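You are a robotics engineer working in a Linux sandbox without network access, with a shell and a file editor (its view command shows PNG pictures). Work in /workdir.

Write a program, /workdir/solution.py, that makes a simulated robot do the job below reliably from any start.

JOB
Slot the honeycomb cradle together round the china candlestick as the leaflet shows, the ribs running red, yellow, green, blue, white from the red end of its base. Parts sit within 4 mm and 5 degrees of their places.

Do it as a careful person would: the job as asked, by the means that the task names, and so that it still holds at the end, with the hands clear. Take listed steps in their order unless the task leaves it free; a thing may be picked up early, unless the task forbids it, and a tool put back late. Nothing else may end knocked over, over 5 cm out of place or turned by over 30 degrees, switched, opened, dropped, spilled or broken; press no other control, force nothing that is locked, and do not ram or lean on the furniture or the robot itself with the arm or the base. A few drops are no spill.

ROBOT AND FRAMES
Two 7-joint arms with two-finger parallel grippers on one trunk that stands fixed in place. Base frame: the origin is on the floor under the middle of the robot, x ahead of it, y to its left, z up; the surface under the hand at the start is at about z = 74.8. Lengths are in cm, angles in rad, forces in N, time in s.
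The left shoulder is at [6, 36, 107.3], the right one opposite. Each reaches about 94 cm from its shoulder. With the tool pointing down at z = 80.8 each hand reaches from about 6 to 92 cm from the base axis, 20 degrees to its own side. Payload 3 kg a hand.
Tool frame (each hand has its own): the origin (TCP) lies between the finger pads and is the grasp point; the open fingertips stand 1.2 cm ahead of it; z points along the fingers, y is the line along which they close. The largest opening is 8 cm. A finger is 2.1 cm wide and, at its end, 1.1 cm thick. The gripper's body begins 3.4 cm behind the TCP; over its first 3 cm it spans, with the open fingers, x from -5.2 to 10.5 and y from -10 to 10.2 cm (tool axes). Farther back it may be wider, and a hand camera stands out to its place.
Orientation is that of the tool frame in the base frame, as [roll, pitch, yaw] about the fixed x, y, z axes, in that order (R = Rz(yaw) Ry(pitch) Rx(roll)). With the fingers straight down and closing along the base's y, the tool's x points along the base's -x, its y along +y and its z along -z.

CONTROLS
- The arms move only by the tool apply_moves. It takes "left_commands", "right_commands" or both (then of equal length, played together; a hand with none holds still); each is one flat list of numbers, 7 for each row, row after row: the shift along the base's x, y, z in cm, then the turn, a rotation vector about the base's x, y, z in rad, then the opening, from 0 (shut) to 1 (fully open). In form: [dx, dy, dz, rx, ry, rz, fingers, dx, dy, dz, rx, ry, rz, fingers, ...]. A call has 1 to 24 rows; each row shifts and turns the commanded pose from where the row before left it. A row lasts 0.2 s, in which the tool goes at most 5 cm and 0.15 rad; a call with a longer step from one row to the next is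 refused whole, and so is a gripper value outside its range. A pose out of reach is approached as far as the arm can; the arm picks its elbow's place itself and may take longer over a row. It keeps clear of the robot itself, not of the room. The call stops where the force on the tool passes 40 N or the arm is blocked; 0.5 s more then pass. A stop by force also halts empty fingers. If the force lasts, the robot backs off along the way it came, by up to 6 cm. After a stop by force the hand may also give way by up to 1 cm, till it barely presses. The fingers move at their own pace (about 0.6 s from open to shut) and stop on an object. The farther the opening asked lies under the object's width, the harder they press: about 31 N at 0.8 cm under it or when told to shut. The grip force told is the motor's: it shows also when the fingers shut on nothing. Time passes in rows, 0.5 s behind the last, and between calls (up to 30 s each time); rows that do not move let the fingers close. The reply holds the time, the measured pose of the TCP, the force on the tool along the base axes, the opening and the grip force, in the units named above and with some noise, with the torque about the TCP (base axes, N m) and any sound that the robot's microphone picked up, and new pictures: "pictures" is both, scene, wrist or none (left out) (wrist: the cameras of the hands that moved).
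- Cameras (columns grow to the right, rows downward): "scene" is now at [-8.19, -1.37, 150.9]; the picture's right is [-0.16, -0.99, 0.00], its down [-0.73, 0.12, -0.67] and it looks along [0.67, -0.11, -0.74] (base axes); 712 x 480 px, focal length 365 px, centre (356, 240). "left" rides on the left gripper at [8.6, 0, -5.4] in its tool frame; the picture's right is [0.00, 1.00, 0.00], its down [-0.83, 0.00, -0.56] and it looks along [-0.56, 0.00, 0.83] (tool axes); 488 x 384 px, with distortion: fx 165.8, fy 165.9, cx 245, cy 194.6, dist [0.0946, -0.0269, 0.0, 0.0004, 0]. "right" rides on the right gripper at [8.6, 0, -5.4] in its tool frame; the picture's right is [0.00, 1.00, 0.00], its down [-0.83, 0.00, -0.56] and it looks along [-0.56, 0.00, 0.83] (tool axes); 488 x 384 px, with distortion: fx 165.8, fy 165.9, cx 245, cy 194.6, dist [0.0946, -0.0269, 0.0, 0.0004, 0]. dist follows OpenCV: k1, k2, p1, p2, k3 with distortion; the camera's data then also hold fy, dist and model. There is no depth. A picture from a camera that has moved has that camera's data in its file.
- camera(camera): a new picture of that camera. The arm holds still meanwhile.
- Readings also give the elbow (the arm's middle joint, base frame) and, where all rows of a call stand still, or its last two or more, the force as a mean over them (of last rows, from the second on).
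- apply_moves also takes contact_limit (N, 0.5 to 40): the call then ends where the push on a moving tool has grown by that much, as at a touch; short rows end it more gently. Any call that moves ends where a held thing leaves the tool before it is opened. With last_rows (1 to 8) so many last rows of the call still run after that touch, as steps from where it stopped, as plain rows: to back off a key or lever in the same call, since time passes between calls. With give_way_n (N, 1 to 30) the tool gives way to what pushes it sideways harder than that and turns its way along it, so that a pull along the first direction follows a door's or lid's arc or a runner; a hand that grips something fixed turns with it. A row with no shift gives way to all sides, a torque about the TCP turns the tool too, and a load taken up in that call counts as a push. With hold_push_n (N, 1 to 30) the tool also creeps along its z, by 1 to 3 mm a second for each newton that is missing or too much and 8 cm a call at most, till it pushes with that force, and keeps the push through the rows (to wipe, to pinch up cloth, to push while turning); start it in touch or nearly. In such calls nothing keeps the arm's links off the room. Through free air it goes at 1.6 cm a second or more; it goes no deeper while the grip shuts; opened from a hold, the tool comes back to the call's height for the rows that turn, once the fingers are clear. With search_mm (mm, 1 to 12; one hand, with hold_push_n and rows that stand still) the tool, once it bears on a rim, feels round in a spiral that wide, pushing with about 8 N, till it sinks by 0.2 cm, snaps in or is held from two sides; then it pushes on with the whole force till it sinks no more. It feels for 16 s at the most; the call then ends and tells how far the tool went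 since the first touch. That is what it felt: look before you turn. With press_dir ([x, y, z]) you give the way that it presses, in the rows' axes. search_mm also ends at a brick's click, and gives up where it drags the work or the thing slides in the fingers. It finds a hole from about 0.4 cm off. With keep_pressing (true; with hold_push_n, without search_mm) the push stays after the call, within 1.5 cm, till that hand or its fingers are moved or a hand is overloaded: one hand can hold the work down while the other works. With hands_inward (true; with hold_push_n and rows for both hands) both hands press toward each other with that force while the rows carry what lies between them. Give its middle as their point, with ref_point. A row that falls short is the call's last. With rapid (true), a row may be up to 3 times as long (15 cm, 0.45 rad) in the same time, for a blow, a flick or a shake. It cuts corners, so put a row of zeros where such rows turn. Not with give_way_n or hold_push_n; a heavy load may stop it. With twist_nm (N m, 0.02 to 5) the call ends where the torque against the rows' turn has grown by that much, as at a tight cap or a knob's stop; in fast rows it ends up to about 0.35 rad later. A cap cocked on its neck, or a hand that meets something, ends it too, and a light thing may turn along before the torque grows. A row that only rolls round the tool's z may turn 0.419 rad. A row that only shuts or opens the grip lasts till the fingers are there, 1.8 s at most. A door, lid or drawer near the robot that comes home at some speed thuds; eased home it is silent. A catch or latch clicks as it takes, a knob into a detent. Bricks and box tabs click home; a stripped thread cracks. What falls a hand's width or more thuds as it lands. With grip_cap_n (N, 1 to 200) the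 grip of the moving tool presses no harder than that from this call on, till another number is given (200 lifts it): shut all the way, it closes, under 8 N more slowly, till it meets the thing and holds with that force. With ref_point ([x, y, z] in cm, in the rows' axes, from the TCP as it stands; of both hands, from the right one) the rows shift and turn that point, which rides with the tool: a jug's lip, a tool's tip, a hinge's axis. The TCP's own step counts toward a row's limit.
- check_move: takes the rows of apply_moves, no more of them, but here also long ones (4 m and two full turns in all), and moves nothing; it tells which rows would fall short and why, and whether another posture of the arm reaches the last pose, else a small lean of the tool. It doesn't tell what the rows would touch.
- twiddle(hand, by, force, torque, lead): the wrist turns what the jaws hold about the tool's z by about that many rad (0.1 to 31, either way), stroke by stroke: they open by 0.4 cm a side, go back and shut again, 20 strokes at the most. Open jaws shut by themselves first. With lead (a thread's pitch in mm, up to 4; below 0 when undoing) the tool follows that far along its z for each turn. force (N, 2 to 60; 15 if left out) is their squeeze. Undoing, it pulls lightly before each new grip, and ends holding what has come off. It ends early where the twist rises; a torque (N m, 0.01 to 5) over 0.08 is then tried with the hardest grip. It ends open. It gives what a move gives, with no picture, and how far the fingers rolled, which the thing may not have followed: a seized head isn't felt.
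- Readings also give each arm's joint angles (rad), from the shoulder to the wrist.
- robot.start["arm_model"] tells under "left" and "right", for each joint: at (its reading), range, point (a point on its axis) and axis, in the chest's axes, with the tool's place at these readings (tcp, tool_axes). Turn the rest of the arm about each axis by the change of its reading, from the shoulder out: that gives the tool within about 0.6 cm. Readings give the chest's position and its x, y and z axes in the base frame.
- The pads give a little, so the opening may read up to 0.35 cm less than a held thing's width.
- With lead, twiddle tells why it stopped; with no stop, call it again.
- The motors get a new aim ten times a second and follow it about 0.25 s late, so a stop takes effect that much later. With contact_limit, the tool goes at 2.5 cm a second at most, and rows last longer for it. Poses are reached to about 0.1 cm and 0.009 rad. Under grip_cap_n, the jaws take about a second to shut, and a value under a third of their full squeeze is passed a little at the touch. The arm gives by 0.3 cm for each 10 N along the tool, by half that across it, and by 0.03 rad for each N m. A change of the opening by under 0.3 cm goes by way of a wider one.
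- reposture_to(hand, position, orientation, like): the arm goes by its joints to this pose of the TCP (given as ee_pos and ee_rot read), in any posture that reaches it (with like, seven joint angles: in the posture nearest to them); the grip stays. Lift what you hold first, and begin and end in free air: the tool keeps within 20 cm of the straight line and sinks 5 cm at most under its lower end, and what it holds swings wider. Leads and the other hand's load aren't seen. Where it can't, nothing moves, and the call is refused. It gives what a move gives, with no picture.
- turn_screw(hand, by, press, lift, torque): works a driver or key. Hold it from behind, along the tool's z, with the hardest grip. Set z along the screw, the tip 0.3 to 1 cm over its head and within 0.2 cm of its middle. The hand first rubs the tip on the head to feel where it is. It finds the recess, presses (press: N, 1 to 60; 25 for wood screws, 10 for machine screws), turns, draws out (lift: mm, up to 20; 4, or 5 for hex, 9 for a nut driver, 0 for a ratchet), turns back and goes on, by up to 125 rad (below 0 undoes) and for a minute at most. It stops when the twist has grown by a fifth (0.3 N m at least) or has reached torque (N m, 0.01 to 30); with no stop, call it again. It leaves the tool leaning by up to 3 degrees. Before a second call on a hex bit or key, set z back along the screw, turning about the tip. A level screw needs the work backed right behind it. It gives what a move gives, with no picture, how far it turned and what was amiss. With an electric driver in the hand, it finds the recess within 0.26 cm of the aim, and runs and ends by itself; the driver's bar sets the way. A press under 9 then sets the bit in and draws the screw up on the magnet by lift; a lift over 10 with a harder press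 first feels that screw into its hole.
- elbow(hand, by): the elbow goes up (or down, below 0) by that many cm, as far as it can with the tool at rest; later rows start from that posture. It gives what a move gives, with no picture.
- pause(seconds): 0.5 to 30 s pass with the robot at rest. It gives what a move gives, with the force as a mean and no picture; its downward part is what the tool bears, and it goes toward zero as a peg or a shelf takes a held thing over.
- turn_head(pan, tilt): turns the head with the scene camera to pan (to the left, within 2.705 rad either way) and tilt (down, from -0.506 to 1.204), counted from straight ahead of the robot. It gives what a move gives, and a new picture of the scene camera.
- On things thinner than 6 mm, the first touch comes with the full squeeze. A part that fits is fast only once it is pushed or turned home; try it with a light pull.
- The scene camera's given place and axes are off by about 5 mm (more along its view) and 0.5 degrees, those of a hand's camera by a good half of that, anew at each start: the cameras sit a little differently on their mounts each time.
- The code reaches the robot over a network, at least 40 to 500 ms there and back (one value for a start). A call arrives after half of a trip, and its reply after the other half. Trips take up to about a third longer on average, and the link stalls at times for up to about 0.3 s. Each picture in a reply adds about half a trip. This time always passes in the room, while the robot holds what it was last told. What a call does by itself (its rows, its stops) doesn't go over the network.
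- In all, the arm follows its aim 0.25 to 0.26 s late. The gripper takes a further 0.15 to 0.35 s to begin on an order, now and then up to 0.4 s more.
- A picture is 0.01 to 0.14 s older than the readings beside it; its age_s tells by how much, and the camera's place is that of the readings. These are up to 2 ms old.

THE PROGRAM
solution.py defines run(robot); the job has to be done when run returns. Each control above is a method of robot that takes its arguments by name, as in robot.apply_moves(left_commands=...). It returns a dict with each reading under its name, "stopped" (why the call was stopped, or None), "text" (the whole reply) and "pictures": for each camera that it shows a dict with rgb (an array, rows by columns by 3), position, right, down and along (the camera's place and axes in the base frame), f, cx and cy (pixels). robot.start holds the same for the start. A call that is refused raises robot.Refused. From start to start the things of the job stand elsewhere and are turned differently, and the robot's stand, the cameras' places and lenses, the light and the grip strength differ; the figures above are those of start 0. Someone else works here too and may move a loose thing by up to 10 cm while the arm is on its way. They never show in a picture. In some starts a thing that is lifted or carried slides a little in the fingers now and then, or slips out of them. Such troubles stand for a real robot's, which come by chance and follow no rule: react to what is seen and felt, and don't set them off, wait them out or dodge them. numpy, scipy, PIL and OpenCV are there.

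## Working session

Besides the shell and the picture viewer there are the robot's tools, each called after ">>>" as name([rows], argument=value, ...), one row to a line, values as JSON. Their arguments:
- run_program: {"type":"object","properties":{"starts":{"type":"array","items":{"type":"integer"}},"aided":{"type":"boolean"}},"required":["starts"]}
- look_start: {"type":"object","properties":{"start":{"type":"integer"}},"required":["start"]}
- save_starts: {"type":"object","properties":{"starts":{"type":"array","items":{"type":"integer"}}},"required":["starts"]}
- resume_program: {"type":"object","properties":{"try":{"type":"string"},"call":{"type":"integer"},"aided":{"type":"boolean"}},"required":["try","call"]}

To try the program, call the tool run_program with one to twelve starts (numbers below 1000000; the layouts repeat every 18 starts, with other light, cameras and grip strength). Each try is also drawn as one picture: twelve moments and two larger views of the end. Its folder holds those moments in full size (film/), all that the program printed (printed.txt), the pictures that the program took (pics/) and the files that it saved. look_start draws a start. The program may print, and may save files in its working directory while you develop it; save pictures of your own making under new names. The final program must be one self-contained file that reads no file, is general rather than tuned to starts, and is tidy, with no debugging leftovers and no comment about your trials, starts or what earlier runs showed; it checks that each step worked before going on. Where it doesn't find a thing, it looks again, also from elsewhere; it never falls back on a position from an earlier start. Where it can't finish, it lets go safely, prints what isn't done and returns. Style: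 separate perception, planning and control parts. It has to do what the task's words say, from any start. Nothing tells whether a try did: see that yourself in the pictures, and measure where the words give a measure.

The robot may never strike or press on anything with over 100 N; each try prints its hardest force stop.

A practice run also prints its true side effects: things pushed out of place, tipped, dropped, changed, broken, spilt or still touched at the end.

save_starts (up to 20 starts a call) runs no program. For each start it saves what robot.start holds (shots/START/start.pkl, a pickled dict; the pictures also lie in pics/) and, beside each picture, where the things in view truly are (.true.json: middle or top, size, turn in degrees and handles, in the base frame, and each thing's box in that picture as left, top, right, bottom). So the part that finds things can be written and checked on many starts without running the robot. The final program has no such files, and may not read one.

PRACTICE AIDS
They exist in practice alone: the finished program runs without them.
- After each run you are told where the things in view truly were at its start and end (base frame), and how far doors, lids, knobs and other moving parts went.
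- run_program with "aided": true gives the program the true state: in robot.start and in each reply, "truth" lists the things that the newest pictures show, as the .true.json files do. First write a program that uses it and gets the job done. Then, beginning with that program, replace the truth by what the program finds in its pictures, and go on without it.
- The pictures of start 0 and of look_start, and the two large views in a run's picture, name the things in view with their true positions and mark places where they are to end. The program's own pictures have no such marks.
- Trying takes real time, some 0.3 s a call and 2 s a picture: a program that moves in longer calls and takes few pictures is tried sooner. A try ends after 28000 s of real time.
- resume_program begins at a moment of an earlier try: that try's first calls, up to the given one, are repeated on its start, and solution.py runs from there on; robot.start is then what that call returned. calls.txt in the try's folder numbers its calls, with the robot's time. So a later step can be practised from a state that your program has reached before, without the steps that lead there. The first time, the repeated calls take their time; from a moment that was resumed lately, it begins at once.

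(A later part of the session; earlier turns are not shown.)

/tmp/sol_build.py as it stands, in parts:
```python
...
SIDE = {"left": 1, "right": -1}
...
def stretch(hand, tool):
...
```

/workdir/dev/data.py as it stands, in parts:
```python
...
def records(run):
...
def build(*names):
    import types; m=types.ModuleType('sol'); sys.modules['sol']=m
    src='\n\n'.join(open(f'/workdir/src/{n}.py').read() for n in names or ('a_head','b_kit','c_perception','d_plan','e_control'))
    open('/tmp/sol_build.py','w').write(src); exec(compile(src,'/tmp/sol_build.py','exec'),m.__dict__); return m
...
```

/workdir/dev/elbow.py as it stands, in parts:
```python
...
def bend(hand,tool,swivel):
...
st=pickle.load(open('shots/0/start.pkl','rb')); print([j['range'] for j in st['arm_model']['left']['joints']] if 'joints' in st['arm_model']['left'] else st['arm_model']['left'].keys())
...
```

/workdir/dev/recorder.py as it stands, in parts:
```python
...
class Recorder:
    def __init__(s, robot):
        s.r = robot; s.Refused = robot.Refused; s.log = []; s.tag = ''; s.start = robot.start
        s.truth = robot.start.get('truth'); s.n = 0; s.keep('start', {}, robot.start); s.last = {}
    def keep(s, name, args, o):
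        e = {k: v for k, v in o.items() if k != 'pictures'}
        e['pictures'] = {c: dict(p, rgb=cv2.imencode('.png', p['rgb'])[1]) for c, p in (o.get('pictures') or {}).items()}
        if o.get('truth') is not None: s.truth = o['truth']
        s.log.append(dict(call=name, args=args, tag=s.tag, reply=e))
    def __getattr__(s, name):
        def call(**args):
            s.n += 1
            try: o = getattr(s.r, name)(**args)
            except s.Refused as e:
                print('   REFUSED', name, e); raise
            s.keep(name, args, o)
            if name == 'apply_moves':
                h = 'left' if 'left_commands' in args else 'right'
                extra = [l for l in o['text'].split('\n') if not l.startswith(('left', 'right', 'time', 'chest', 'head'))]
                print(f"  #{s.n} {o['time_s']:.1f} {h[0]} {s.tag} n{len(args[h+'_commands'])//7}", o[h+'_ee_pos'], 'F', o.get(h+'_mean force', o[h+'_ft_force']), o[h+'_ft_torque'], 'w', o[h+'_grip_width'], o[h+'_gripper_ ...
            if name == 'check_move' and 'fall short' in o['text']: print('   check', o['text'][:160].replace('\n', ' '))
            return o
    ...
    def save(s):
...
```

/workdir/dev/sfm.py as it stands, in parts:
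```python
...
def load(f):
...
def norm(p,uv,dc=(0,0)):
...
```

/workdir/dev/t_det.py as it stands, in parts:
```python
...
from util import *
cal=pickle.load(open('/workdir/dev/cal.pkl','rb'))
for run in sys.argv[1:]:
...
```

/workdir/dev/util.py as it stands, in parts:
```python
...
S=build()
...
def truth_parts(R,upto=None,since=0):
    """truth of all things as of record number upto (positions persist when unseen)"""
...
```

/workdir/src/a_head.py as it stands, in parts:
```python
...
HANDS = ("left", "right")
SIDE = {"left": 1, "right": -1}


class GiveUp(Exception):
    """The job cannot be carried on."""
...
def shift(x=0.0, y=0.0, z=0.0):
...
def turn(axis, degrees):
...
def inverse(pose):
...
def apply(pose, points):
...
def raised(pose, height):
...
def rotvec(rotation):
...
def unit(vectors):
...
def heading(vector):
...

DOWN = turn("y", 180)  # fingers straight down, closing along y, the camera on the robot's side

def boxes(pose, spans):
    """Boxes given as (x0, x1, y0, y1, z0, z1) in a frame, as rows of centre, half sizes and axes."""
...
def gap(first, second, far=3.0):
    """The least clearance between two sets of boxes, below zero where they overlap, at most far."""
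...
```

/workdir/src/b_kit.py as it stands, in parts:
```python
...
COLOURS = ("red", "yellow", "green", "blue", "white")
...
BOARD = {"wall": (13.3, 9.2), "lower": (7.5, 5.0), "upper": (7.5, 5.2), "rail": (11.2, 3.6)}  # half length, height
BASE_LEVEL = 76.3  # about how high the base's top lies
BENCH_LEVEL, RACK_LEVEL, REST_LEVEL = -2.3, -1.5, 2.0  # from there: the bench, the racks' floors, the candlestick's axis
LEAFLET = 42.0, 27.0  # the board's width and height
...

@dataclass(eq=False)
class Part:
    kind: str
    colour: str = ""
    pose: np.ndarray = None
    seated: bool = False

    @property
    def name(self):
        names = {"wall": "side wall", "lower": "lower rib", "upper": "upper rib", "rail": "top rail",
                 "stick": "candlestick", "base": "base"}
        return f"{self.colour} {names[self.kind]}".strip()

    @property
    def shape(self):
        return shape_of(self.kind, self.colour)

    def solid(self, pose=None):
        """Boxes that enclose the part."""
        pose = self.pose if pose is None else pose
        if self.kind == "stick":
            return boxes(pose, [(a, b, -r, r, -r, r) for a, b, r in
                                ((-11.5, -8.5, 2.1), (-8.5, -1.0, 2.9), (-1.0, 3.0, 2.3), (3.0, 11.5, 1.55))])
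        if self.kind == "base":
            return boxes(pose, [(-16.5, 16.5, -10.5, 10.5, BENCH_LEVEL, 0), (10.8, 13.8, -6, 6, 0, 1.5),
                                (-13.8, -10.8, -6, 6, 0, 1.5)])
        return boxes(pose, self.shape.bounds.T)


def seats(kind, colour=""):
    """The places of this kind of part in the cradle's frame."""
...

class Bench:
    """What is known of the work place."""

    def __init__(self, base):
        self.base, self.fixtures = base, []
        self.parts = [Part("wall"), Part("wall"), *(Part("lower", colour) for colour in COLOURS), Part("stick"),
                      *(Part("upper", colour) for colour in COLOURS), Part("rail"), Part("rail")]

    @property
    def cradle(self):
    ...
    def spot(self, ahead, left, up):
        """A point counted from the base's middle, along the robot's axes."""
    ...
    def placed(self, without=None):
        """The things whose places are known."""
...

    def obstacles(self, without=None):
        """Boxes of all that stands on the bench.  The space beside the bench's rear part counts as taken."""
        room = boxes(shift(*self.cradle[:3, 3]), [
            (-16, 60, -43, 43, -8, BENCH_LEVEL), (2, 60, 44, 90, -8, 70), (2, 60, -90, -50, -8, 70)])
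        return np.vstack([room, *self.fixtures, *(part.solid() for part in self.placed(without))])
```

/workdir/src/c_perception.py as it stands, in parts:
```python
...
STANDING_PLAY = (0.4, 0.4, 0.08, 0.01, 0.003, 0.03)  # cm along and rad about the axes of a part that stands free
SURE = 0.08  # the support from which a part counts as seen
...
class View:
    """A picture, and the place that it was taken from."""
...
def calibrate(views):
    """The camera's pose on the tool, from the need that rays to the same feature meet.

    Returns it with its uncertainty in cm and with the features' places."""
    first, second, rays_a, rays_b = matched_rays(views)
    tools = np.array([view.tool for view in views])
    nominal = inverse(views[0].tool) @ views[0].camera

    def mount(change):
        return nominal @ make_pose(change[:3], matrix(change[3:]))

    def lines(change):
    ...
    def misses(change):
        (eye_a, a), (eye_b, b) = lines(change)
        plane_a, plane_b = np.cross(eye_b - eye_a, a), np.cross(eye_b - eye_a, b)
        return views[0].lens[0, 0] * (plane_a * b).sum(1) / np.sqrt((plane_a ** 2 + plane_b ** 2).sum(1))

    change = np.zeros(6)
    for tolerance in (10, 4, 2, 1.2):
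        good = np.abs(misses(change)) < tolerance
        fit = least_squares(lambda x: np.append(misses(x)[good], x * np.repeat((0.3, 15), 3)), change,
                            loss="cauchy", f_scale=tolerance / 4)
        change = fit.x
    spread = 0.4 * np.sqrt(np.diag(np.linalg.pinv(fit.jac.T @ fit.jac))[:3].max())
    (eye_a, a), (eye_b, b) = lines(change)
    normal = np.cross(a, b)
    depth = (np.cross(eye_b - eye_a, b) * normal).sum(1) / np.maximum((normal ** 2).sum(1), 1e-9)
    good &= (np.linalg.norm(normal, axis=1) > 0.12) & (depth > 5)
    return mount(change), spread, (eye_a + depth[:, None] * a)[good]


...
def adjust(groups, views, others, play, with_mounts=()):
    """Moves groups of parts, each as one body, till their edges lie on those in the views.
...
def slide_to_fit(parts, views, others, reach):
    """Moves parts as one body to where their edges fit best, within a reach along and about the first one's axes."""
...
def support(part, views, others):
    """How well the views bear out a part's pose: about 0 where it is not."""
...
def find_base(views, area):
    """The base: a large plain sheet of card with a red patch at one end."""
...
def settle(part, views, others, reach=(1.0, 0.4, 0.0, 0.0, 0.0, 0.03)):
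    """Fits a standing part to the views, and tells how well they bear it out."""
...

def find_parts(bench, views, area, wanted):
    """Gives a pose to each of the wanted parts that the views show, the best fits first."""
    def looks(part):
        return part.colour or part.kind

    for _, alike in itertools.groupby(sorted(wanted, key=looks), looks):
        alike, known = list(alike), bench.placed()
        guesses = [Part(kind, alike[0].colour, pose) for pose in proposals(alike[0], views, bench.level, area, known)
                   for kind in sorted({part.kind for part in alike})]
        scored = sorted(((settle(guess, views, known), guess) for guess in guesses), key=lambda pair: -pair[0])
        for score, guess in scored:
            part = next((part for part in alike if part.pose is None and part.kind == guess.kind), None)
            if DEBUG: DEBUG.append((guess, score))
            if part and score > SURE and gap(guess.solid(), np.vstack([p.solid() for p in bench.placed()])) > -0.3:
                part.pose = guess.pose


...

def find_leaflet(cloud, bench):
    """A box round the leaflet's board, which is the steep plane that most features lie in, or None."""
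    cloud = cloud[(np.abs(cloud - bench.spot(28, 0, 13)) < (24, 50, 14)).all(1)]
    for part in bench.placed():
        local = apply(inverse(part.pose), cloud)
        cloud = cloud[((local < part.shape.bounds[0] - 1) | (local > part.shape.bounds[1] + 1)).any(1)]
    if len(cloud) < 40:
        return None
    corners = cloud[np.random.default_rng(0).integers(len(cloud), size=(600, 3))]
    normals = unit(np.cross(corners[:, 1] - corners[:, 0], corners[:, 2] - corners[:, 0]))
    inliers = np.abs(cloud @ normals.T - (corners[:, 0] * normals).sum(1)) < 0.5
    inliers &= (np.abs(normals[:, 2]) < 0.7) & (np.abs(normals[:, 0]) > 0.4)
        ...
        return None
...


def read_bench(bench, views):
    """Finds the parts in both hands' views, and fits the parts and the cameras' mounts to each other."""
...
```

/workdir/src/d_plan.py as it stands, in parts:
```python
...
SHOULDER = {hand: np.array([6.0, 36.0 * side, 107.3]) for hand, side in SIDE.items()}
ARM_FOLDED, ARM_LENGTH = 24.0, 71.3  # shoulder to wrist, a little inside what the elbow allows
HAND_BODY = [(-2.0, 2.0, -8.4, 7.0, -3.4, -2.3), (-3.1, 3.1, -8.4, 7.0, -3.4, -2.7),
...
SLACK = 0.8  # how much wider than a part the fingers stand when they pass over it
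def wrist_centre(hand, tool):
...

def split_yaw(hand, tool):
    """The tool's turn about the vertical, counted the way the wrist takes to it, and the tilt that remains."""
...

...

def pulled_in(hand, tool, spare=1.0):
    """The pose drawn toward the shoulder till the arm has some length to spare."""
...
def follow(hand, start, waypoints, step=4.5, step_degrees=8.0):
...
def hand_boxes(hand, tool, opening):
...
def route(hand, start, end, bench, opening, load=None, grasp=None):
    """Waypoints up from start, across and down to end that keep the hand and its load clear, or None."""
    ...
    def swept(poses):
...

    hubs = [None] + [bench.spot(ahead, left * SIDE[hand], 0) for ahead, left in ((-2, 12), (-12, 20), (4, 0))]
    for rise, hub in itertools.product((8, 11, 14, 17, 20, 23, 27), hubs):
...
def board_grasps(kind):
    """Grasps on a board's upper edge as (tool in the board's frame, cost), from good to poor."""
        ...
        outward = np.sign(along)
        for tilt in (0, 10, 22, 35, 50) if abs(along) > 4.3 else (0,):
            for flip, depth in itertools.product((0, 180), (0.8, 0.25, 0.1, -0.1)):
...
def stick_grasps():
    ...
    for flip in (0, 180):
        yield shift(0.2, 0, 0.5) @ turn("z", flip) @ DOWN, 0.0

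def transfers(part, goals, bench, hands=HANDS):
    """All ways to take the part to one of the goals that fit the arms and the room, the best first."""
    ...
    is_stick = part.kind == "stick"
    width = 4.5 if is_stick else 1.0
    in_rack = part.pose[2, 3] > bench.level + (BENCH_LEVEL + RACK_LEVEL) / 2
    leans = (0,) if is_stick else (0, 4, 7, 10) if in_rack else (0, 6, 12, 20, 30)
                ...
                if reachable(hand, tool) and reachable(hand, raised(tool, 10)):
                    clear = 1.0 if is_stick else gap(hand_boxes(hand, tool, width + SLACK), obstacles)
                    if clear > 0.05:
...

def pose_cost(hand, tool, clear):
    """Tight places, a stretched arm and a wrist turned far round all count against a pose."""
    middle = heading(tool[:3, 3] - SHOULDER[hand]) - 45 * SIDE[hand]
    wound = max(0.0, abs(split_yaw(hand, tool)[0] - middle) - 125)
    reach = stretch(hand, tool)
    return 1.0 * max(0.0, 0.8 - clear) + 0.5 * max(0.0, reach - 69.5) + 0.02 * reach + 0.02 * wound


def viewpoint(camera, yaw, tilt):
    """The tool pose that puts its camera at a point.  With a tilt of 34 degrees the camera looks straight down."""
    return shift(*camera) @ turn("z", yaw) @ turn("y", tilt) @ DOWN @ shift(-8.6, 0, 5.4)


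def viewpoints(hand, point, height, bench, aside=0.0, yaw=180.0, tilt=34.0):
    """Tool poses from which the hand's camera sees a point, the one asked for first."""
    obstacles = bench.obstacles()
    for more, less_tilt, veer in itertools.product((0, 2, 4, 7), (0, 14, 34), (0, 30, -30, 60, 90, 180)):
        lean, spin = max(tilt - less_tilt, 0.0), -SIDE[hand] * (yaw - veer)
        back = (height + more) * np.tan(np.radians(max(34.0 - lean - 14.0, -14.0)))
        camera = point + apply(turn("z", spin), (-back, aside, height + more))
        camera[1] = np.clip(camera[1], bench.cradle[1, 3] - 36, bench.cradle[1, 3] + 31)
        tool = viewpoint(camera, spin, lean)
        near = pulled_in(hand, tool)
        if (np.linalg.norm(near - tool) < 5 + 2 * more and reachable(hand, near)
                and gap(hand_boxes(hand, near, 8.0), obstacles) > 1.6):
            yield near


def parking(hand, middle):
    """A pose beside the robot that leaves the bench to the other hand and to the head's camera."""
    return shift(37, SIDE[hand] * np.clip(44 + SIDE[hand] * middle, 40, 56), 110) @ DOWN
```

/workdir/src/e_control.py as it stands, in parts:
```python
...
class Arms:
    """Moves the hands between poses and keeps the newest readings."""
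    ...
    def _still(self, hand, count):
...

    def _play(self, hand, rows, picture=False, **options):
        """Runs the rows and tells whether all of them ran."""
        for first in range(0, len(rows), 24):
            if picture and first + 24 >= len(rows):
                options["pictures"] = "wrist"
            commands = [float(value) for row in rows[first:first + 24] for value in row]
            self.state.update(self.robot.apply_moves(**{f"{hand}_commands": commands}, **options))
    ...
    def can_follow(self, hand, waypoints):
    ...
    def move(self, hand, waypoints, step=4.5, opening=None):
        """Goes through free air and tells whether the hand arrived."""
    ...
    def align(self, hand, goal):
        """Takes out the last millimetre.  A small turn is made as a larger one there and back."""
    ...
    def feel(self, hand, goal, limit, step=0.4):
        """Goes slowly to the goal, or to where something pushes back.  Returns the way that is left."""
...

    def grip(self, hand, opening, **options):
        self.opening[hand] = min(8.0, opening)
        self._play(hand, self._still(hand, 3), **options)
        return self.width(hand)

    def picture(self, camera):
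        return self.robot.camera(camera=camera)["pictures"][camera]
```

```bash
cd /workdir && cat >> dev/elbow.py <<'EOF'
A=np.array([(*bend(h,T,0),a,b,q[4]*S.SIDE[h],q[5],S.stretch(h,T)) for h,T,a,b,q,*_ in D])
print('corr out',np.corrcoef(A[:,1],A[:,3])[0,1])
for lo,hi in((-1,0),(0,.1),(.1,.2),(.2,.3),(.3,.4),(.4,.6),(.6,.9),(.9,2)):
    m=(A[:,0]>lo)&(A[:,0]<=hi)
    if m.any(): print(lo,hi,m.sum(),'q6',np.percentile(A[m,5],[0,5,50,95]),'|q5|',np.percentile(abs(A[m,4]),[50,95,100]))
m=st['arm_model']['left']
for k in m: print(k,np.array(m[k]).round(2).tolist())
EOF
python3 dev/elbow.py | tail -16; sed -n 20,60p runs/008_start11/dev.txt | cut -c1-170 | awk 'NR%3==0'
```

```text
 [-1.48 -0.86 -0.24  0.17  0.52]]
dict_keys(['at', 'range', 'point', 'axis', 'slides', 'tcp', 'tool_axes'])
[-2.73 -1.18 -2.49  0.76 -2.87 -0.59 -2.98] [2.57 1.46 2.85 2.88 2.88 1.71 2.49]
corr out 0.09331874176929812
-1 0 853 q6 [-0.58 -0.28  0.25  0.67] |q5| [1.98 2.71 2.88]
0 0.1 139 q6 [-0.57  0.18  0.48  0.85] |q5| [1.31 1.71 2.67]
0.1 0.2 174 q6 [-0.59 -0.1   0.51  0.95] |q5| [1.23 2.12 2.88]
0.2 0.3 105 q6 [0.28 0.38 0.65 0.96] |q5| [1.17 1.62 1.78]
0.3 0.4 87 q6 [0.36 0.39 0.62 1.06] |q5| [1.03 1.59 1.72]
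0.4 0.6 245 q6 [0.42 0.46 0.55 1.03] |q5| [0.25 1.39 1.67]
0.6 0.9 511 q6 [0.6  0.62 0.85 1.09] |q5| [0.31 1.07 1.33]
0.9 2 575 q6 [0.91 0.93 1.15 1.5 ] |q5| [0.25 1.04 1.5 ]
at [0.21, -0.04, 0.09, 2.08, 0.0, 1.1, 0.3]
range [[-2.86, 2.86], [-1.73, 1.73], [-2.86, 2.86], [0.1, 3.04], [-2.86, 2.86], [-0.58, 3.12], [-3.65, 2.08]]
point [[6.0, 36.0, 0.0], [6.0, 36.0, 0.0], [4.66, 36.28, 31.57], [12.54, 33.84, 31.93], [48.85, 22.59, 22.05], [48.85, 22.59, 22.05], [57.26, 20.0, 11.35]]
axis [[0.0, 0.0, -1.0], [0.21, 0.98, 0.0], [0.04, -0.01, -1.0], [0.3, 0.96, 0.0], [-0.85, 0.26, 0.45], [0.29, 0.96, 0.0], [-0.0, 0.0, 1.0]]
===== side wall
  #55 78.1 l inspect n11 [52.75, 30.66, 88.36] F [0.09, 0.92, -0.02] [-0.01, -0.02, 0.01] w 7.97 0.1 q [ 2.4 -2.5  0.  -0.7] 
  #61 86.2 l pre n16 [60.5, 28.84, 86.85] F [0.36, 0.2, 0.14] [-0.03, -0.01, -0.01] w 1.78 0.1 q [ 2.2 -0.2  0.6 -1.3] 
   pre side wall off [0. 0. 0.] yaw -90.0 -90 tilt 0 z [74.8, 84.0] 
  #66 93.8 l grip n3 [60.43, 28.7, 83.78] F [0.1, -0.1, 0.0] [-0.01, 0.02, 0.0] w 0.91 27.7 q [ 2.2 -0.2  0.5 -1.3] 
   lift left 0.19
  #72 102.0 l carry n4 [48.22, 2.67, 88.25] F [-0.13, -0.15, -0.41] [0.04, 0.0, -0.01] w 0.91 27.9 q [ 2.3 -0.2  0.6 -0.7] 
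  #75 106.5 l insert n9 [48.32, 2.74, 85.27] F [-0.2, -0.1, 0.1] [-0.11, 0.03, -0.02] w 0.91 28.1 q [ 2.3 -0.3  0.6 -0.7] 
  #77 108.6 l release n3 [48.32, 2.74, 85.26] F [0.11, -0.1, -0.01] [0.0, -0.01, 0.0] w 1.83 0.1 q [ 2.3 -0.3  0.6 -0.7] 
  #83 118.3 l verify n5 [40.89, -3.68, 90.23] F [0.53, -0.63, -0.09] [-0.04, 0.03, 0.01] w 7.96 0.1 q [ 2.4 -1.3  0.5 -1.1] 
   before side wall off [0. 0. 0.] yaw -90.0 -90 tilt 0 z [74.8, 84.0] 
  #89 133.1 l inspect n7 [55.08, 26.08, 88.94] F [0.1, -0.05, -0.17] [-0.03, -0.02, 0.02] w 7.96 0.0 q [ 2.5 -1.5  0.4 -1.1] stops so far: 1
   check left hand would fall short: row 5, 6 (row 5: joint 5, 6 at its end (1 is at the shoulder); short by 29.7 cm and 0.017 rad; another posture of the arm reaches thTraceback (most recent call last):
  File "/workdir/dev/elbow.py", line 26, in <module>
    for k in m: print(k,np.array(m[k]).round(2).tolist())
                        ~~~~~~~~~~~~~~~~~~~~^^^
numpy._core._exceptions._UFuncOutputCastingError: Cannot cast ufunc 'multiply' output from dtype('float64') to dtype('bool') with casting rule 'same_kind'
```

```bash
cd /workdir && python3 - <<'EOF'
s=open('src/d_plan.py').read()
a=s.index('def split_yaw('); b=s.index('def pulled_in(')
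s=s[:a]+'''def bend(hand, tool):
    """How far the fingers point below the forearm, in rad.  Near zero the wrist flips over."""
    reach = wrist_centre(hand, tool) - SHOULDER[hand]
    length, ahead = np.linalg.norm(reach), unit(reach)
    up = unit((0, 0, 1) - ahead * ahead[2])
    dip = 0.21 + np.arccos(np.clip((FOREARM ** 2 + length ** 2 - UPPER_ARM ** 2) / (2 * FOREARM * length), -1, 1))
    return np.arctan2(-tool[:3, 2] @ up, tool[:3, 2] @ ahead) - dip


def easy_yaw(hand, tool):
    """The turn about the vertical at which the last joint stands in the middle of its range."""
    return heading(tool[:3, 3] - SHOULDER[hand]) - 45 * SIDE[hand]


def split_yaw(hand, tool):
    """The tool's turn about the vertical, counted the way the wrist takes to it, and the tilt that remains."""
    x, y, z, w = Rotation.from_matrix(tool[:3, :3] @ DOWN[:3, :3].T).as_quat()
    middle = easy_yaw(hand, tool)
    yaw = middle + (2 * np.degrees(np.arctan2(z, w)) - middle + 180) % 360 - 180
    return yaw, rotvec((turn("z", -yaw) @ tool @ DOWN.T)[:3, :3])


def upright(hand, tool):
    return shift(*tool[:3, 3]) @ turn("z", split_yaw(hand, tool)[0]) @ DOWN


def reachable(hand, tool):
    return (ARM_FOLDED < stretch(hand, tool) < ARM_LENGTH and bend(hand, tool) > 0.1
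            and abs(split_yaw(hand, tool)[0] - easy_yaw(hand, tool)) < 158)


'''+s[b:]
s=s.replace('''ARM_FOLDED, ARM_LENGTH =''','''UPPER_ARM, FOREARM = 32.7, 39.3
ARM_FOLDED, ARM_LENGTH =''')
a=s.index('    hubs = [None]'); b=s.index('@dataclass\nclass Transfer')
s=s[:a]+'''    least_bend = min(0.2, bend(hand, start) - 0.05, bend(hand, end) - 0.05)
    hubs = [None] + [bench.spot(ahead, left * SIDE[hand], 0) for ahead, left in ((-2, 12), (-12, 20), (4, 0), (8, 20))]
    for rise, hub, straighten in itertools.product((8, 11, 14, 17, 20, 23, 27), hubs, (False, True)):
        first, last = lifted(start, bench.level + rise), lifted(end, bench.level + rise)
        middle = [upright(hand, pose) if straighten else pose.copy() for pose in (first, last)]
        for pose in middle if hub is not None else ():
            pose[:3, 3] = *hub[:2], max(first[2, 3], last[2, 3])
        waypoints = [first, *middle, last] if straighten or hub is not None else [first, last]
        poses = follow(hand, first, waypoints[1:], 3.0, 12.0)
        if not all(ARM_FOLDED < stretch(hand, pose) < ARM_LENGTH + 0.5 and bend(hand, pose) > least_bend
                   for pose in poses):
            continue
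        room, things = obstacles[:3], np.vstack([obstacles[3:], bench.blanket(4.0)])
        if (gap(swept(poses), room) > min(1.5, gap(swept([first, last]), room) - 0.1)
                and gap(swept(poses + [first] * (rise < 20)), things) > 1.5):
            return [*waypoints, end]
    return None


'''+s[b:]
s=s.replace("yield shift(0.2, 0, 0.5)","yield shift(0.7, 0, 0.5)")
s=s.replace("for tilt in (0, 10, 22, 35, 50) if","for tilt in (0, 10, 22, 28, 35, 50) if")
a=s.index('def pose_cost('); b=s.index('def viewpoint(')
s=s[:a]+'''def pose_cost(hand, tool, clear):
    """Tight places, a stretched arm and a wrist that is nearly straight or turned far round count against a pose."""
    wound = max(0.0, abs(split_yaw(hand, tool)[0] - easy_yaw(hand, tool)) - 125)
    reach = stretch(hand, tool)
    return (max(0.0, 0.8 - clear) + 0.5 * max(0.0, reach - 69.5) + 0.02 * reach + 0.02 * wound
            + 8 * max(0.0, 0.35 - bend(hand, tool)))


def standing_spots(bench):
    """Places on the bench's front edge, before the racks, where a rail is in nobody's way."""
    spots = [shift(*bench.spot(-12.4, 25 * side, BENCH_LEVEL)) @ turn("z", 90) for side in (1, -1)]
    return [spot for spot in spots if gap(Part("rail").solid(spot), bench.obstacles()[3:]) > 1.2]


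def shut_in(rail, pose, bench):
    """Whether a rail at this pose would be out of the hands' reach once the rest of the cradle stands."""
    later, moved_rail = Bench(bench.base), replace(rail, pose=pose)
    later.fixtures = bench.fixtures
    later.parts = [moved_rail] + [Part(part.kind, part.colour, bench.cradle @ seat) for part in bench.parts
                                  if part.kind != "rail" for seat in seats(part.kind, part.colour)]
    return not transfers(moved_rail, [bench.cradle @ seat for seat in seats("rail")], later)


def tamping_poses(hand, part, seat, point, bench):
    """Poses in which the shut fingers' tips touch a seated board's rim, those nearest to a point first."""
    obstacles, height = bench.obstacles(without=part), BOARD[part.kind][1]
    poses = []
    for grasp, cost in board_grasps(part.kind):
        tip = apply(grasp, [(-0.9, 0, 1.2), (0.9, 0, 1.2)])
        tip = tip[tip[:, 2].argmin()]
        along = np.clip(grasp[0, 3], -BOARD[part.kind][0] + 1.0, BOARD[part.kind][0] - 1.0)
        tool = seat @ shift(along - tip[0], 0, height - tip[2]) @ grasp
        if reachable(hand, tool) and gap(hand_boxes(hand, tool, 0.0), obstacles) > 0.05:
            poses.append((np.linalg.norm(tool[:3, 3] - point) + cost + pose_cost(hand, tool, 1.0), tool))
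    return [tool for _, tool in sorted(poses, key=lambda pair: pair[0])]


'''+s[b:]
a=s.index('def viewpoints('); b=s.index('def parking(')
s=s[:a]+'''def viewpoints(hand, point, height, bench, yaw, tilt):
    """Tool poses from which the hand's camera sees a point, those most like the one asked for first."""
    obstacles, found = bench.obstacles(), []
    for more, lean, veer in itertools.product((0, 3, 7), (34, 22, 10, 0), range(-180, 180, 30)):
        back = (height + more) * np.tan(np.radians(max(20.0 - lean, -5.0)))
        camera = point + apply(turn("z", yaw + veer), (-back, 0, height + more))
        camera[1] = np.clip(camera[1], bench.cradle[1, 3] - 36, bench.cradle[1, 3] + 33)
        wanted = viewpoint(camera, yaw + veer, lean)
        tool = pulled_in(hand, wanted)
        short = np.linalg.norm(tool - wanted)
        if short < 6 + 2 * more and reachable(hand, tool) and bend(hand, tool) > 0.25:
            spin = abs(split_yaw(hand, tool)[0] - yaw)
            found.append((0.3 * more + 0.5 * short + 0.05 * abs(lean - tilt) + 0.012 * spin
                          + pose_cost(hand, tool, 1.0), tool))
    return (tool for _, tool in sorted(found, key=lambda pair: pair[0])
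            if gap(hand_boxes(hand, tool, 8.0), obstacles) > 1.6)


'''+s[b:]
open('src/d_plan.py','w').write(s)
s=open('src/b_kit.py').read()
s=s.replace('''    def obstacles(self''','''    def blanket(self, height):
        """A box over the whole bench, for what may stand there unknown."""
        return boxes(shift(z=self.level), (*self.area, BENCH_LEVEL, height))

    def obstacles(self''')
s=s.replace('''    def solid(self, pose=None):''','''    @property
    def top(self):
        return apply(self.pose, (0, 0, self.shape.bounds[1, 2]))

    def solid(self, pose=None):''')
open('src/b_kit.py','w').write(s)
s=open('src/c_perception.py').read()
s=s.replace('''def find_parts(''','''def seat_error(part, seat, views, others):
    """A seated part's pose in its seat's frame, or None where the views do not show it there."""
    trial = replace(part, pose=seat)
    slide_to_fit([trial], views, others, (0.8, 0.3, 0.8, 0.0, 0.04, 0.0))
    adjust([[trial]], views, others, (0.4, 0.4, 0.4, 0.01, 0.03, 0.02))
    if DEBUG: print('   seat', part.name, (inverse(seat) @ trial.pose)[:3, 3], np.degrees(rotvec((inverse(seat) @ trial.pose)[:3, :3])), round(support(trial, views, others), 2))
    return inverse(seat) @ trial.pose if support(trial, views, others) > SURE else None


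def find_parts(''')
open('src/c_perception.py','w').write(s)
s=open('src/e_control.py').read()
s=s.replace('''    def picture(self, camera):''','''    def rise(self, hand, height):
        return self.move(hand, [raised(self.pose(hand), height)], 1.5)

    def untwist(self, hand):
        """Where the arm has wound itself up, takes it to the same pose in a posture like its first."""
        joints, first = self.state[f"{hand}_joint angles"], self.robot.start[f"{hand}_joint angles"]
        if joints[5] < 0.1 or abs(joints[4]) > 1.9 or abs(joints[0] + joints[2]) > 2.0:
            try:
                self.state.update(self.robot.reposture_to(hand=hand, position=self.state[f"{hand}_ee_pos"],
                                                          orientation=self.state[f"{hand}_ee_rot"], like=first))
            except self.robot.Refused:
                pass

    def turn_head(self, pan, tilt):
        return self.robot.turn_head(pan=pan, tilt=tilt)["pictures"]["scene"]

    def picture(self, camera):''')
s=s.replace('''    def _play(self, hand, rows, picture=False, **options):''','''    def _play(self, hand, rows, **options):''').replace('''            if picture and first + 24 >= len(rows):
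                options["pictures"] = "wrist"
''','')
s=s.replace('''    def grip(self, hand, opening, **options):
        self.opening[hand] = min(8.0, opening)
        self._play(hand, self._still(hand, 3), **options)''','''    def grip(self, hand, opening):
        self.opening[hand] = min(8.0, opening)
        self._play(hand, self._still(hand, 3))''')
open('src/e_control.py','w').write(s)
EOF
cat > src/f_job.py <<'EOF'
# ======================================================================================================
# The job
# ======================================================================================================

# Views of a hand's half of the bench: ahead of the base, outward, the camera's height, the tool's turn and tilt.
# The many different turns are what tells how the camera sits on the hand.
SURVEY = ((-2, 28, 21, 0, 22), (4, 22, 23, 0, 0), (14, 10, 24, 30, 0), (0, 0, 22, 70, 10), (-2, 26, 20, 90, 34),
          (10, 25, 23, 135, 22), (20, 28, 24, 180, 34), (17, 17, 24, 180, 22), (16, 2, 24, 170, 22), (0, 4, 20, 150, 10))
ENTRY = {"wall": 1.5, "lower": 9.2, "stick": 7.1, "upper": 4.2, "rail": 2.2}  # from the first touch to the seat
NUDGES = ((0, 0), (0.25, 0), (-0.25, 0), (0, 0.25), (0, -0.25), (0.55, 0), (-0.55, 0))


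class Job:
    def __init__(self, robot):
        self.arms = Arms(robot)
        self.bench = None
        self.mounts = {}
        self.parked = set()

    # ---------------------------------------------------------------------------------- getting about

    def travel(self, hand, pose, opening=None, load=None, grasp=None):
        """Takes a hand to a pose by a clear route, and tells whether it got there."""
        widest = max(self.arms.width(hand), opening or 0.0)
        way = route(hand, self.arms.pose(hand), pose, self.bench, widest, load, grasp)
        if way is None or not self.arms.can_follow(hand, way):
            return False
        self.parked.discard(hand)
        return self.arms.move(hand, way, 4.5 if load is None else 3.0, opening)

    def park(self, hand):
        if hand in self.parked:
            return
        if not self.travel(hand, parking(hand, self.bench.cradle[1, 3]), 8.0):
            self.arms.rise(hand, max(2.0, self.bench.level + 24 - self.arms.pose(hand)[2, 3]))
            self.arms.untwist(hand)
            if not self.travel(hand, parking(hand, self.bench.cradle[1, 3]), 8.0):
                return
        self.arms.untwist(hand)
        self.parked.add(hand)

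    def go(self, hand, pose, opening=None):
        self.park(OTHER[hand])
        return self.travel(hand, pose, opening)

    # ---------------------------------------------------------------------------------- looking

    def view(self, hand):
        return View(self.arms.picture(hand), self.arms.pose(hand), self.arms.width(hand), self.mounts.get(hand))

    def look(self, hand, point, height, yaw=None, tilt=34.0):
        """A list with one view of a point, or with none where the hand cannot get there."""
        yaw = split_yaw(hand, self.arms.pose(hand))[0] if yaw is None else yaw
        for _ in range(2):
            for pose in itertools.islice(viewpoints(hand, point, height, self.bench, yaw, tilt), 10):
                if self.go(hand, pose, 8.0):
                    return [self.view(hand)]
            self.park(hand)
        return []

    def look_round(self, hand, ahead=0.0):
        return [view for x, y, height, yaw, tilt in SURVEY for view in
                self.look(hand, self.bench.spot(x + ahead, y * SIDE[hand], 0), height, -yaw * SIDE[hand], tilt)]

    def look_closely(self, hand, part, yaw=None):
        """Views from either side of a part."""
        across = part.pose[:3, 1] * np.sign(part.pose[:3, 1] @ (part.top - SHOULDER[hand]))
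        views = self.look(hand, part.top + 4 * across, 14.0, yaw)
        short = min([0.0] + [(view.eye - part.top) @ across - 4 for view in views])
        return views + self.look(hand, part.top + (short - 4) * across, 14.0)

    def survey(self):
        """Finds the base with the head's camera, and then everything else with those on the hands."""
        for hand in HANDS:
            x, y, z = self.arms.pose(hand)[:3, 3]
            self.arms.move(hand, [shift(min(x, 45), y, max(z, 108)) @ DOWN, parking(hand, 0.0)])
        base = find_base([View(self.arms.picture("scene"))], WORK_AREA)
        for pan, tilt in ((0.0, 0.8), (0.4, 0.9), (-0.4, 0.9), (0.0, 1.1)):
            base = base or find_base([View(self.arms.turn_head(pan, tilt))], WORK_AREA)
        if base is None:
            raise GiveUp("the base is not to be seen")
        self.bench = bench = Bench(base)
        bench.fixtures = [bench.blanket(8.0), likely_leaflet(bench)]
        views, clouds = {hand: self.look_round(hand) for hand in reversed(HANDS)}, []
        for hand in HANDS:
            if len(views[hand]) < 5:
                raise GiveUp(f"the {hand} hand cannot get to look at the bench")
            mount, cloud = calibrate(views[hand])
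            clouds.append(cloud)
            for view in views[hand]:
                view.camera = view.tool @ mount
        read_bench(bench, views)
        self.mounts = {hand: inverse(views[hand][0].tool) @ views[hand][0].camera for hand in HANDS}
        leaflet = find_leaflet(np.vstack(clouds), bench)
        bench.fixtures = [likely_leaflet(bench) if leaflet is None else leaflet]

    def search(self, part):
        """Looks for a part that is not where it was: round that place first, then all over the bench."""
        last, part.pose = part.pose, None
        if last is not None:
            x, y, _ = last[:3, 3]
            hand = "left" if y > self.bench.cradle[1, 3] else "right"
            views = [view for dx, dy in ((-8, -7), (-8, 7), (6, 7), (6, -7), (0, 0))
                     for view in self.look(hand, np.array([x + dx, y + dy, self.bench.level]), 23.0)]
            find_parts(self.bench, views, (x - 26, x + 26, y - 26, y + 26), [part] * (len(views) > 1))
        for ahead in (0.0, 7.0):
            if part.pose is None:
                views = [view for hand in HANDS for view in self.look_round(hand, ahead)]
                find_parts(self.bench, views, self.bench.area, [part] * (len(views) > 1))
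        if part.pose is None:
            raise GiveUp(f"the {part.name} is not to be seen standing on the bench")

    # ---------------------------------------------------------------------------------- handling

    def choose(self, part, goals, hands=HANDS):
        """The best transfer that the arm can follow from where it is, or None."""
        for plan in transfers(part, goals, self.bench, hands)[:60]:
            self.park(OTHER[plan.hand])
            there = route(plan.hand, self.arms.pose(plan.hand), plan.approach, self.bench, 8.0)
            onward = there and self.onward(part, plan)
            if onward and self.arms.can_follow(plan.hand, there + onward):
                return plan
        return None

    def onward(self, part, plan):
        """The waypoints of a transfer from the grasp on, or None."""
        way = route(plan.hand, plan.lifted, plan.hover(ENTRY[part.kind]), self.bench, plan.opening, part, plan.grasp)
        return way and [plan.pick, plan.lifted, *way, plan.place]

    def prepare(self, part, goals):
        """Plans a transfer and measures the part afresh for it.  Returns None where that has to be tried again."""
        if part.pose is None:
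            self.search(part)
        plan = self.choose(part, goals)
        if plan is None:
            for hand in HANDS:
                self.park(hand)
            return None
        views = self.look_closely(plan.hand, part, split_yaw(plan.hand, plan.pick)[0])
        seen = replace(part)
        if not views or settle(seen, views, self.bench.placed(part)) < SURE:
            self.search(part)
            return None
        seen.pose = levelled(seen.pose)
        plan.source, part.pose = seen.pose @ inverse(part.pose) @ plan.source, seen.pose
        return plan

    def pick_up(self, part, plan):
        """Tells whether the part hangs in the fingers.  If not, they are empty and clear."""
        arms, hand = self.arms, plan.hand
        if not self.go(hand, plan.approach, plan.opening):
            self.park(hand)
            return False
        arms.align(hand, plan.approach)
        onward = self.onward(part, plan)
        if not (onward and arms.can_follow(hand, onward)):
            arms.rise(hand, 5.0)
            self.park(hand)
            return False
        if still_there(part, self.view(hand), self.bench.placed(part)) and arms.feel(hand, plan.pick, 5.0, 0.5) < 0.5:
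            arms.grip(hand, 0.0)
            if self.holds(hand, part) and any(arms.feel(hand, plan.lifted, limit, 0.6) < 0.8 for limit in (12.0, 20.0)):
                if self.holds(hand, part):
                    return True
            else:
                arms.feel(hand, plan.pick, 6.0)
        arms.grip(hand, plan.opening)
        arms.rise(hand, 6.0)
        self.search(part)
        return False

    def holds(self, hand, part):
        return 0.7 < self.arms.width(hand) / part.width < 1.25

    def lower(self, hand, part, place, nudges):
        """Lets the held part down to a place, trying a little to the sides where it catches.  Tells if it is down."""
        arms, near_enough = self.arms, 1.8 if part.kind == "stick" else 0.95
        for along, across in nudges:
            target = shift(*place.goal[:3, :2] @ (along, across)) @ place.place
            if along or across:
                arms.feel(hand, raised(arms.pose(hand), 0.7), 15.0)
                arms.feel(hand, raised(target, arms.pose(hand)[2, 3] - target[2, 3]), 4.0)
            for limit in (5.0,) if part.kind == "stick" else (6.0, 8.0, 12.0, 16.0):
                arms.feel(hand, raised(target, -0.3), limit)
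                above = arms.pose(hand)[2, 3] - target[2, 3]
                if above < 0.25:
                    break
            if above < near_enough:
                return True
        return False

    def let_go(self, hand, part, clearance):
        self.arms.grip(hand, self.arms.width(hand) + (0.45 if part.kind == "stick" else SLACK + 0.1))
        self.arms.rise(hand, clearance)

    def deliver(self, part, plan):
        """Takes the held part to its goal and tells whether it was left there.  If not, it is put back."""
        arms, hand, hover = self.arms, plan.hand, plan.hover(ENTRY[part.kind])
        arrived = self.travel(hand, hover, None, part, plan.grasp)
        if arrived and self.holds(hand, part):
            arms.align(hand, hover)
            nudges = [(0, side) for side in (0, 0.13, -0.13, 0.26, -0.26)] if part.kind == "stick" else NUDGES
            if self.lower(hand, part, plan, nudges) and self.holds(hand, part):
                self.let_go(hand, part, ENTRY[part.kind] + 2.5)
                return True
            arms.feel(hand, hover, 20.0, 0.6)
        if self.holds(hand, part):
            back = replace(plan, goal=plan.source)
            if not self.travel(hand, back.hover(1.0), None, part, plan.grasp):
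                raise GiveUp(f"the {part.name} can neither be set in nor be put back")
            arms.align(hand, back.hover(1.0))
            self.lower(hand, part, back, NUDGES)
        else:
            part.pose = arms.pose(hand) @ inverse(plan.grasp)
        self.let_go(hand, part, 6.0)
        self.search(part)
        return False

    def transfer(self, part, goals):
        """Takes a part to one of the goals.  Returns that goal and the hand that did it."""
        for _ in range(5):
            plan = self.prepare(part, goals)
            if plan and self.pick_up(part, plan) and self.deliver(part, plan):
                part.pose = min(goals, key=lambda goal: np.linalg.norm(goal[:3, 3] - plan.goal[:3, 3]))
                return plan.hand
        raise GiveUp(f"the {part.name} could not be moved")

    def push(self, hand, start, end, limit):
        """Goes to start with shut fingers, pushes toward end and draws back.  Tells whether the hand got there."""
        above = raised(start, 5.0)
        if not self.go(hand, above, 0.0):
            return False
        self.arms.align(hand, above)
        if self.arms.feel(hand, start, 4.0, 0.6) < 0.4:
            self.arms.feel(hand, end, limit, 0.2)
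            self.arms.move(hand, [start], 1.0)
        self.arms.rise(hand, 6.0)
        return True

    def correct(self, hand, part, seat, error):
        """Presses a board down where it stands high, or shoves the candlestick along to its place."""
        if part.kind == "stick":
            pushes, limit = stick_shoves(seat, error[0, 3]), 4.0
        else:
            ends = apply(seat @ error, part.shape.bounds * (1, 0, 0))
            pushes, limit = [(raised(tool, 1.6), raised(tool, -0.4)) for tool in
                             tamping_poses(hand, part, seat, ends[ends[:, 2].argmax()], self.bench)[:8]], 16.0
        for start, end in pushes:
            if reachable(hand, start) and self.push(hand, start, end, limit):
                return

    # ---------------------------------------------------------------------------------- the leaflet's steps

    def free_rails(self):
        """Stands a rail elsewhere if the growing cradle would shut it in."""
        for rail in [part for part in self.bench.parts if part.kind == "rail" and part.pose is not None]:
            if shut_in(rail, rail.pose, self.bench):
                spots = [spot for spot in standing_spots(self.bench) if not shut_in(rail, spot, self.bench)]
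                if spots:
                    hand = self.transfer(rail, spots)
                    if settle(rail, self.look_closely(hand, rail), self.bench.placed(rail)) < SURE:
                        self.search(rail)

    def fit(self, part):
        """Sets a part into the cradle and makes sure that it sits there."""
        taken = [other.pose for other in self.bench.parts if other.seated and other.kind == part.kind]
        places = [self.bench.cradle @ seat for seat in seats(part.kind, part.colour)]
        places = [place for place in places if not any(np.allclose(place, pose) for pose in taken)]
        hand = self.transfer(part, sorted(places, key=lambda place: -place[0, 3]))
        for attempt in range(4):
            views = self.look_closely(hand, part)
            error = seat_error(part, part.pose, views, self.bench.placed(part)) if views else None
            if error is not None:
                part.seated = sits_within(part, error, 0.22 if attempt < 2 and part.kind == "stick" else 0.36)
                if part.seated:
                    return
                self.correct(hand, part, part.pose, error)
        raise GiveUp(f"the {part.name} does not sit in its place")

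    def assemble(self):
        self.survey()
        self.free_rails()
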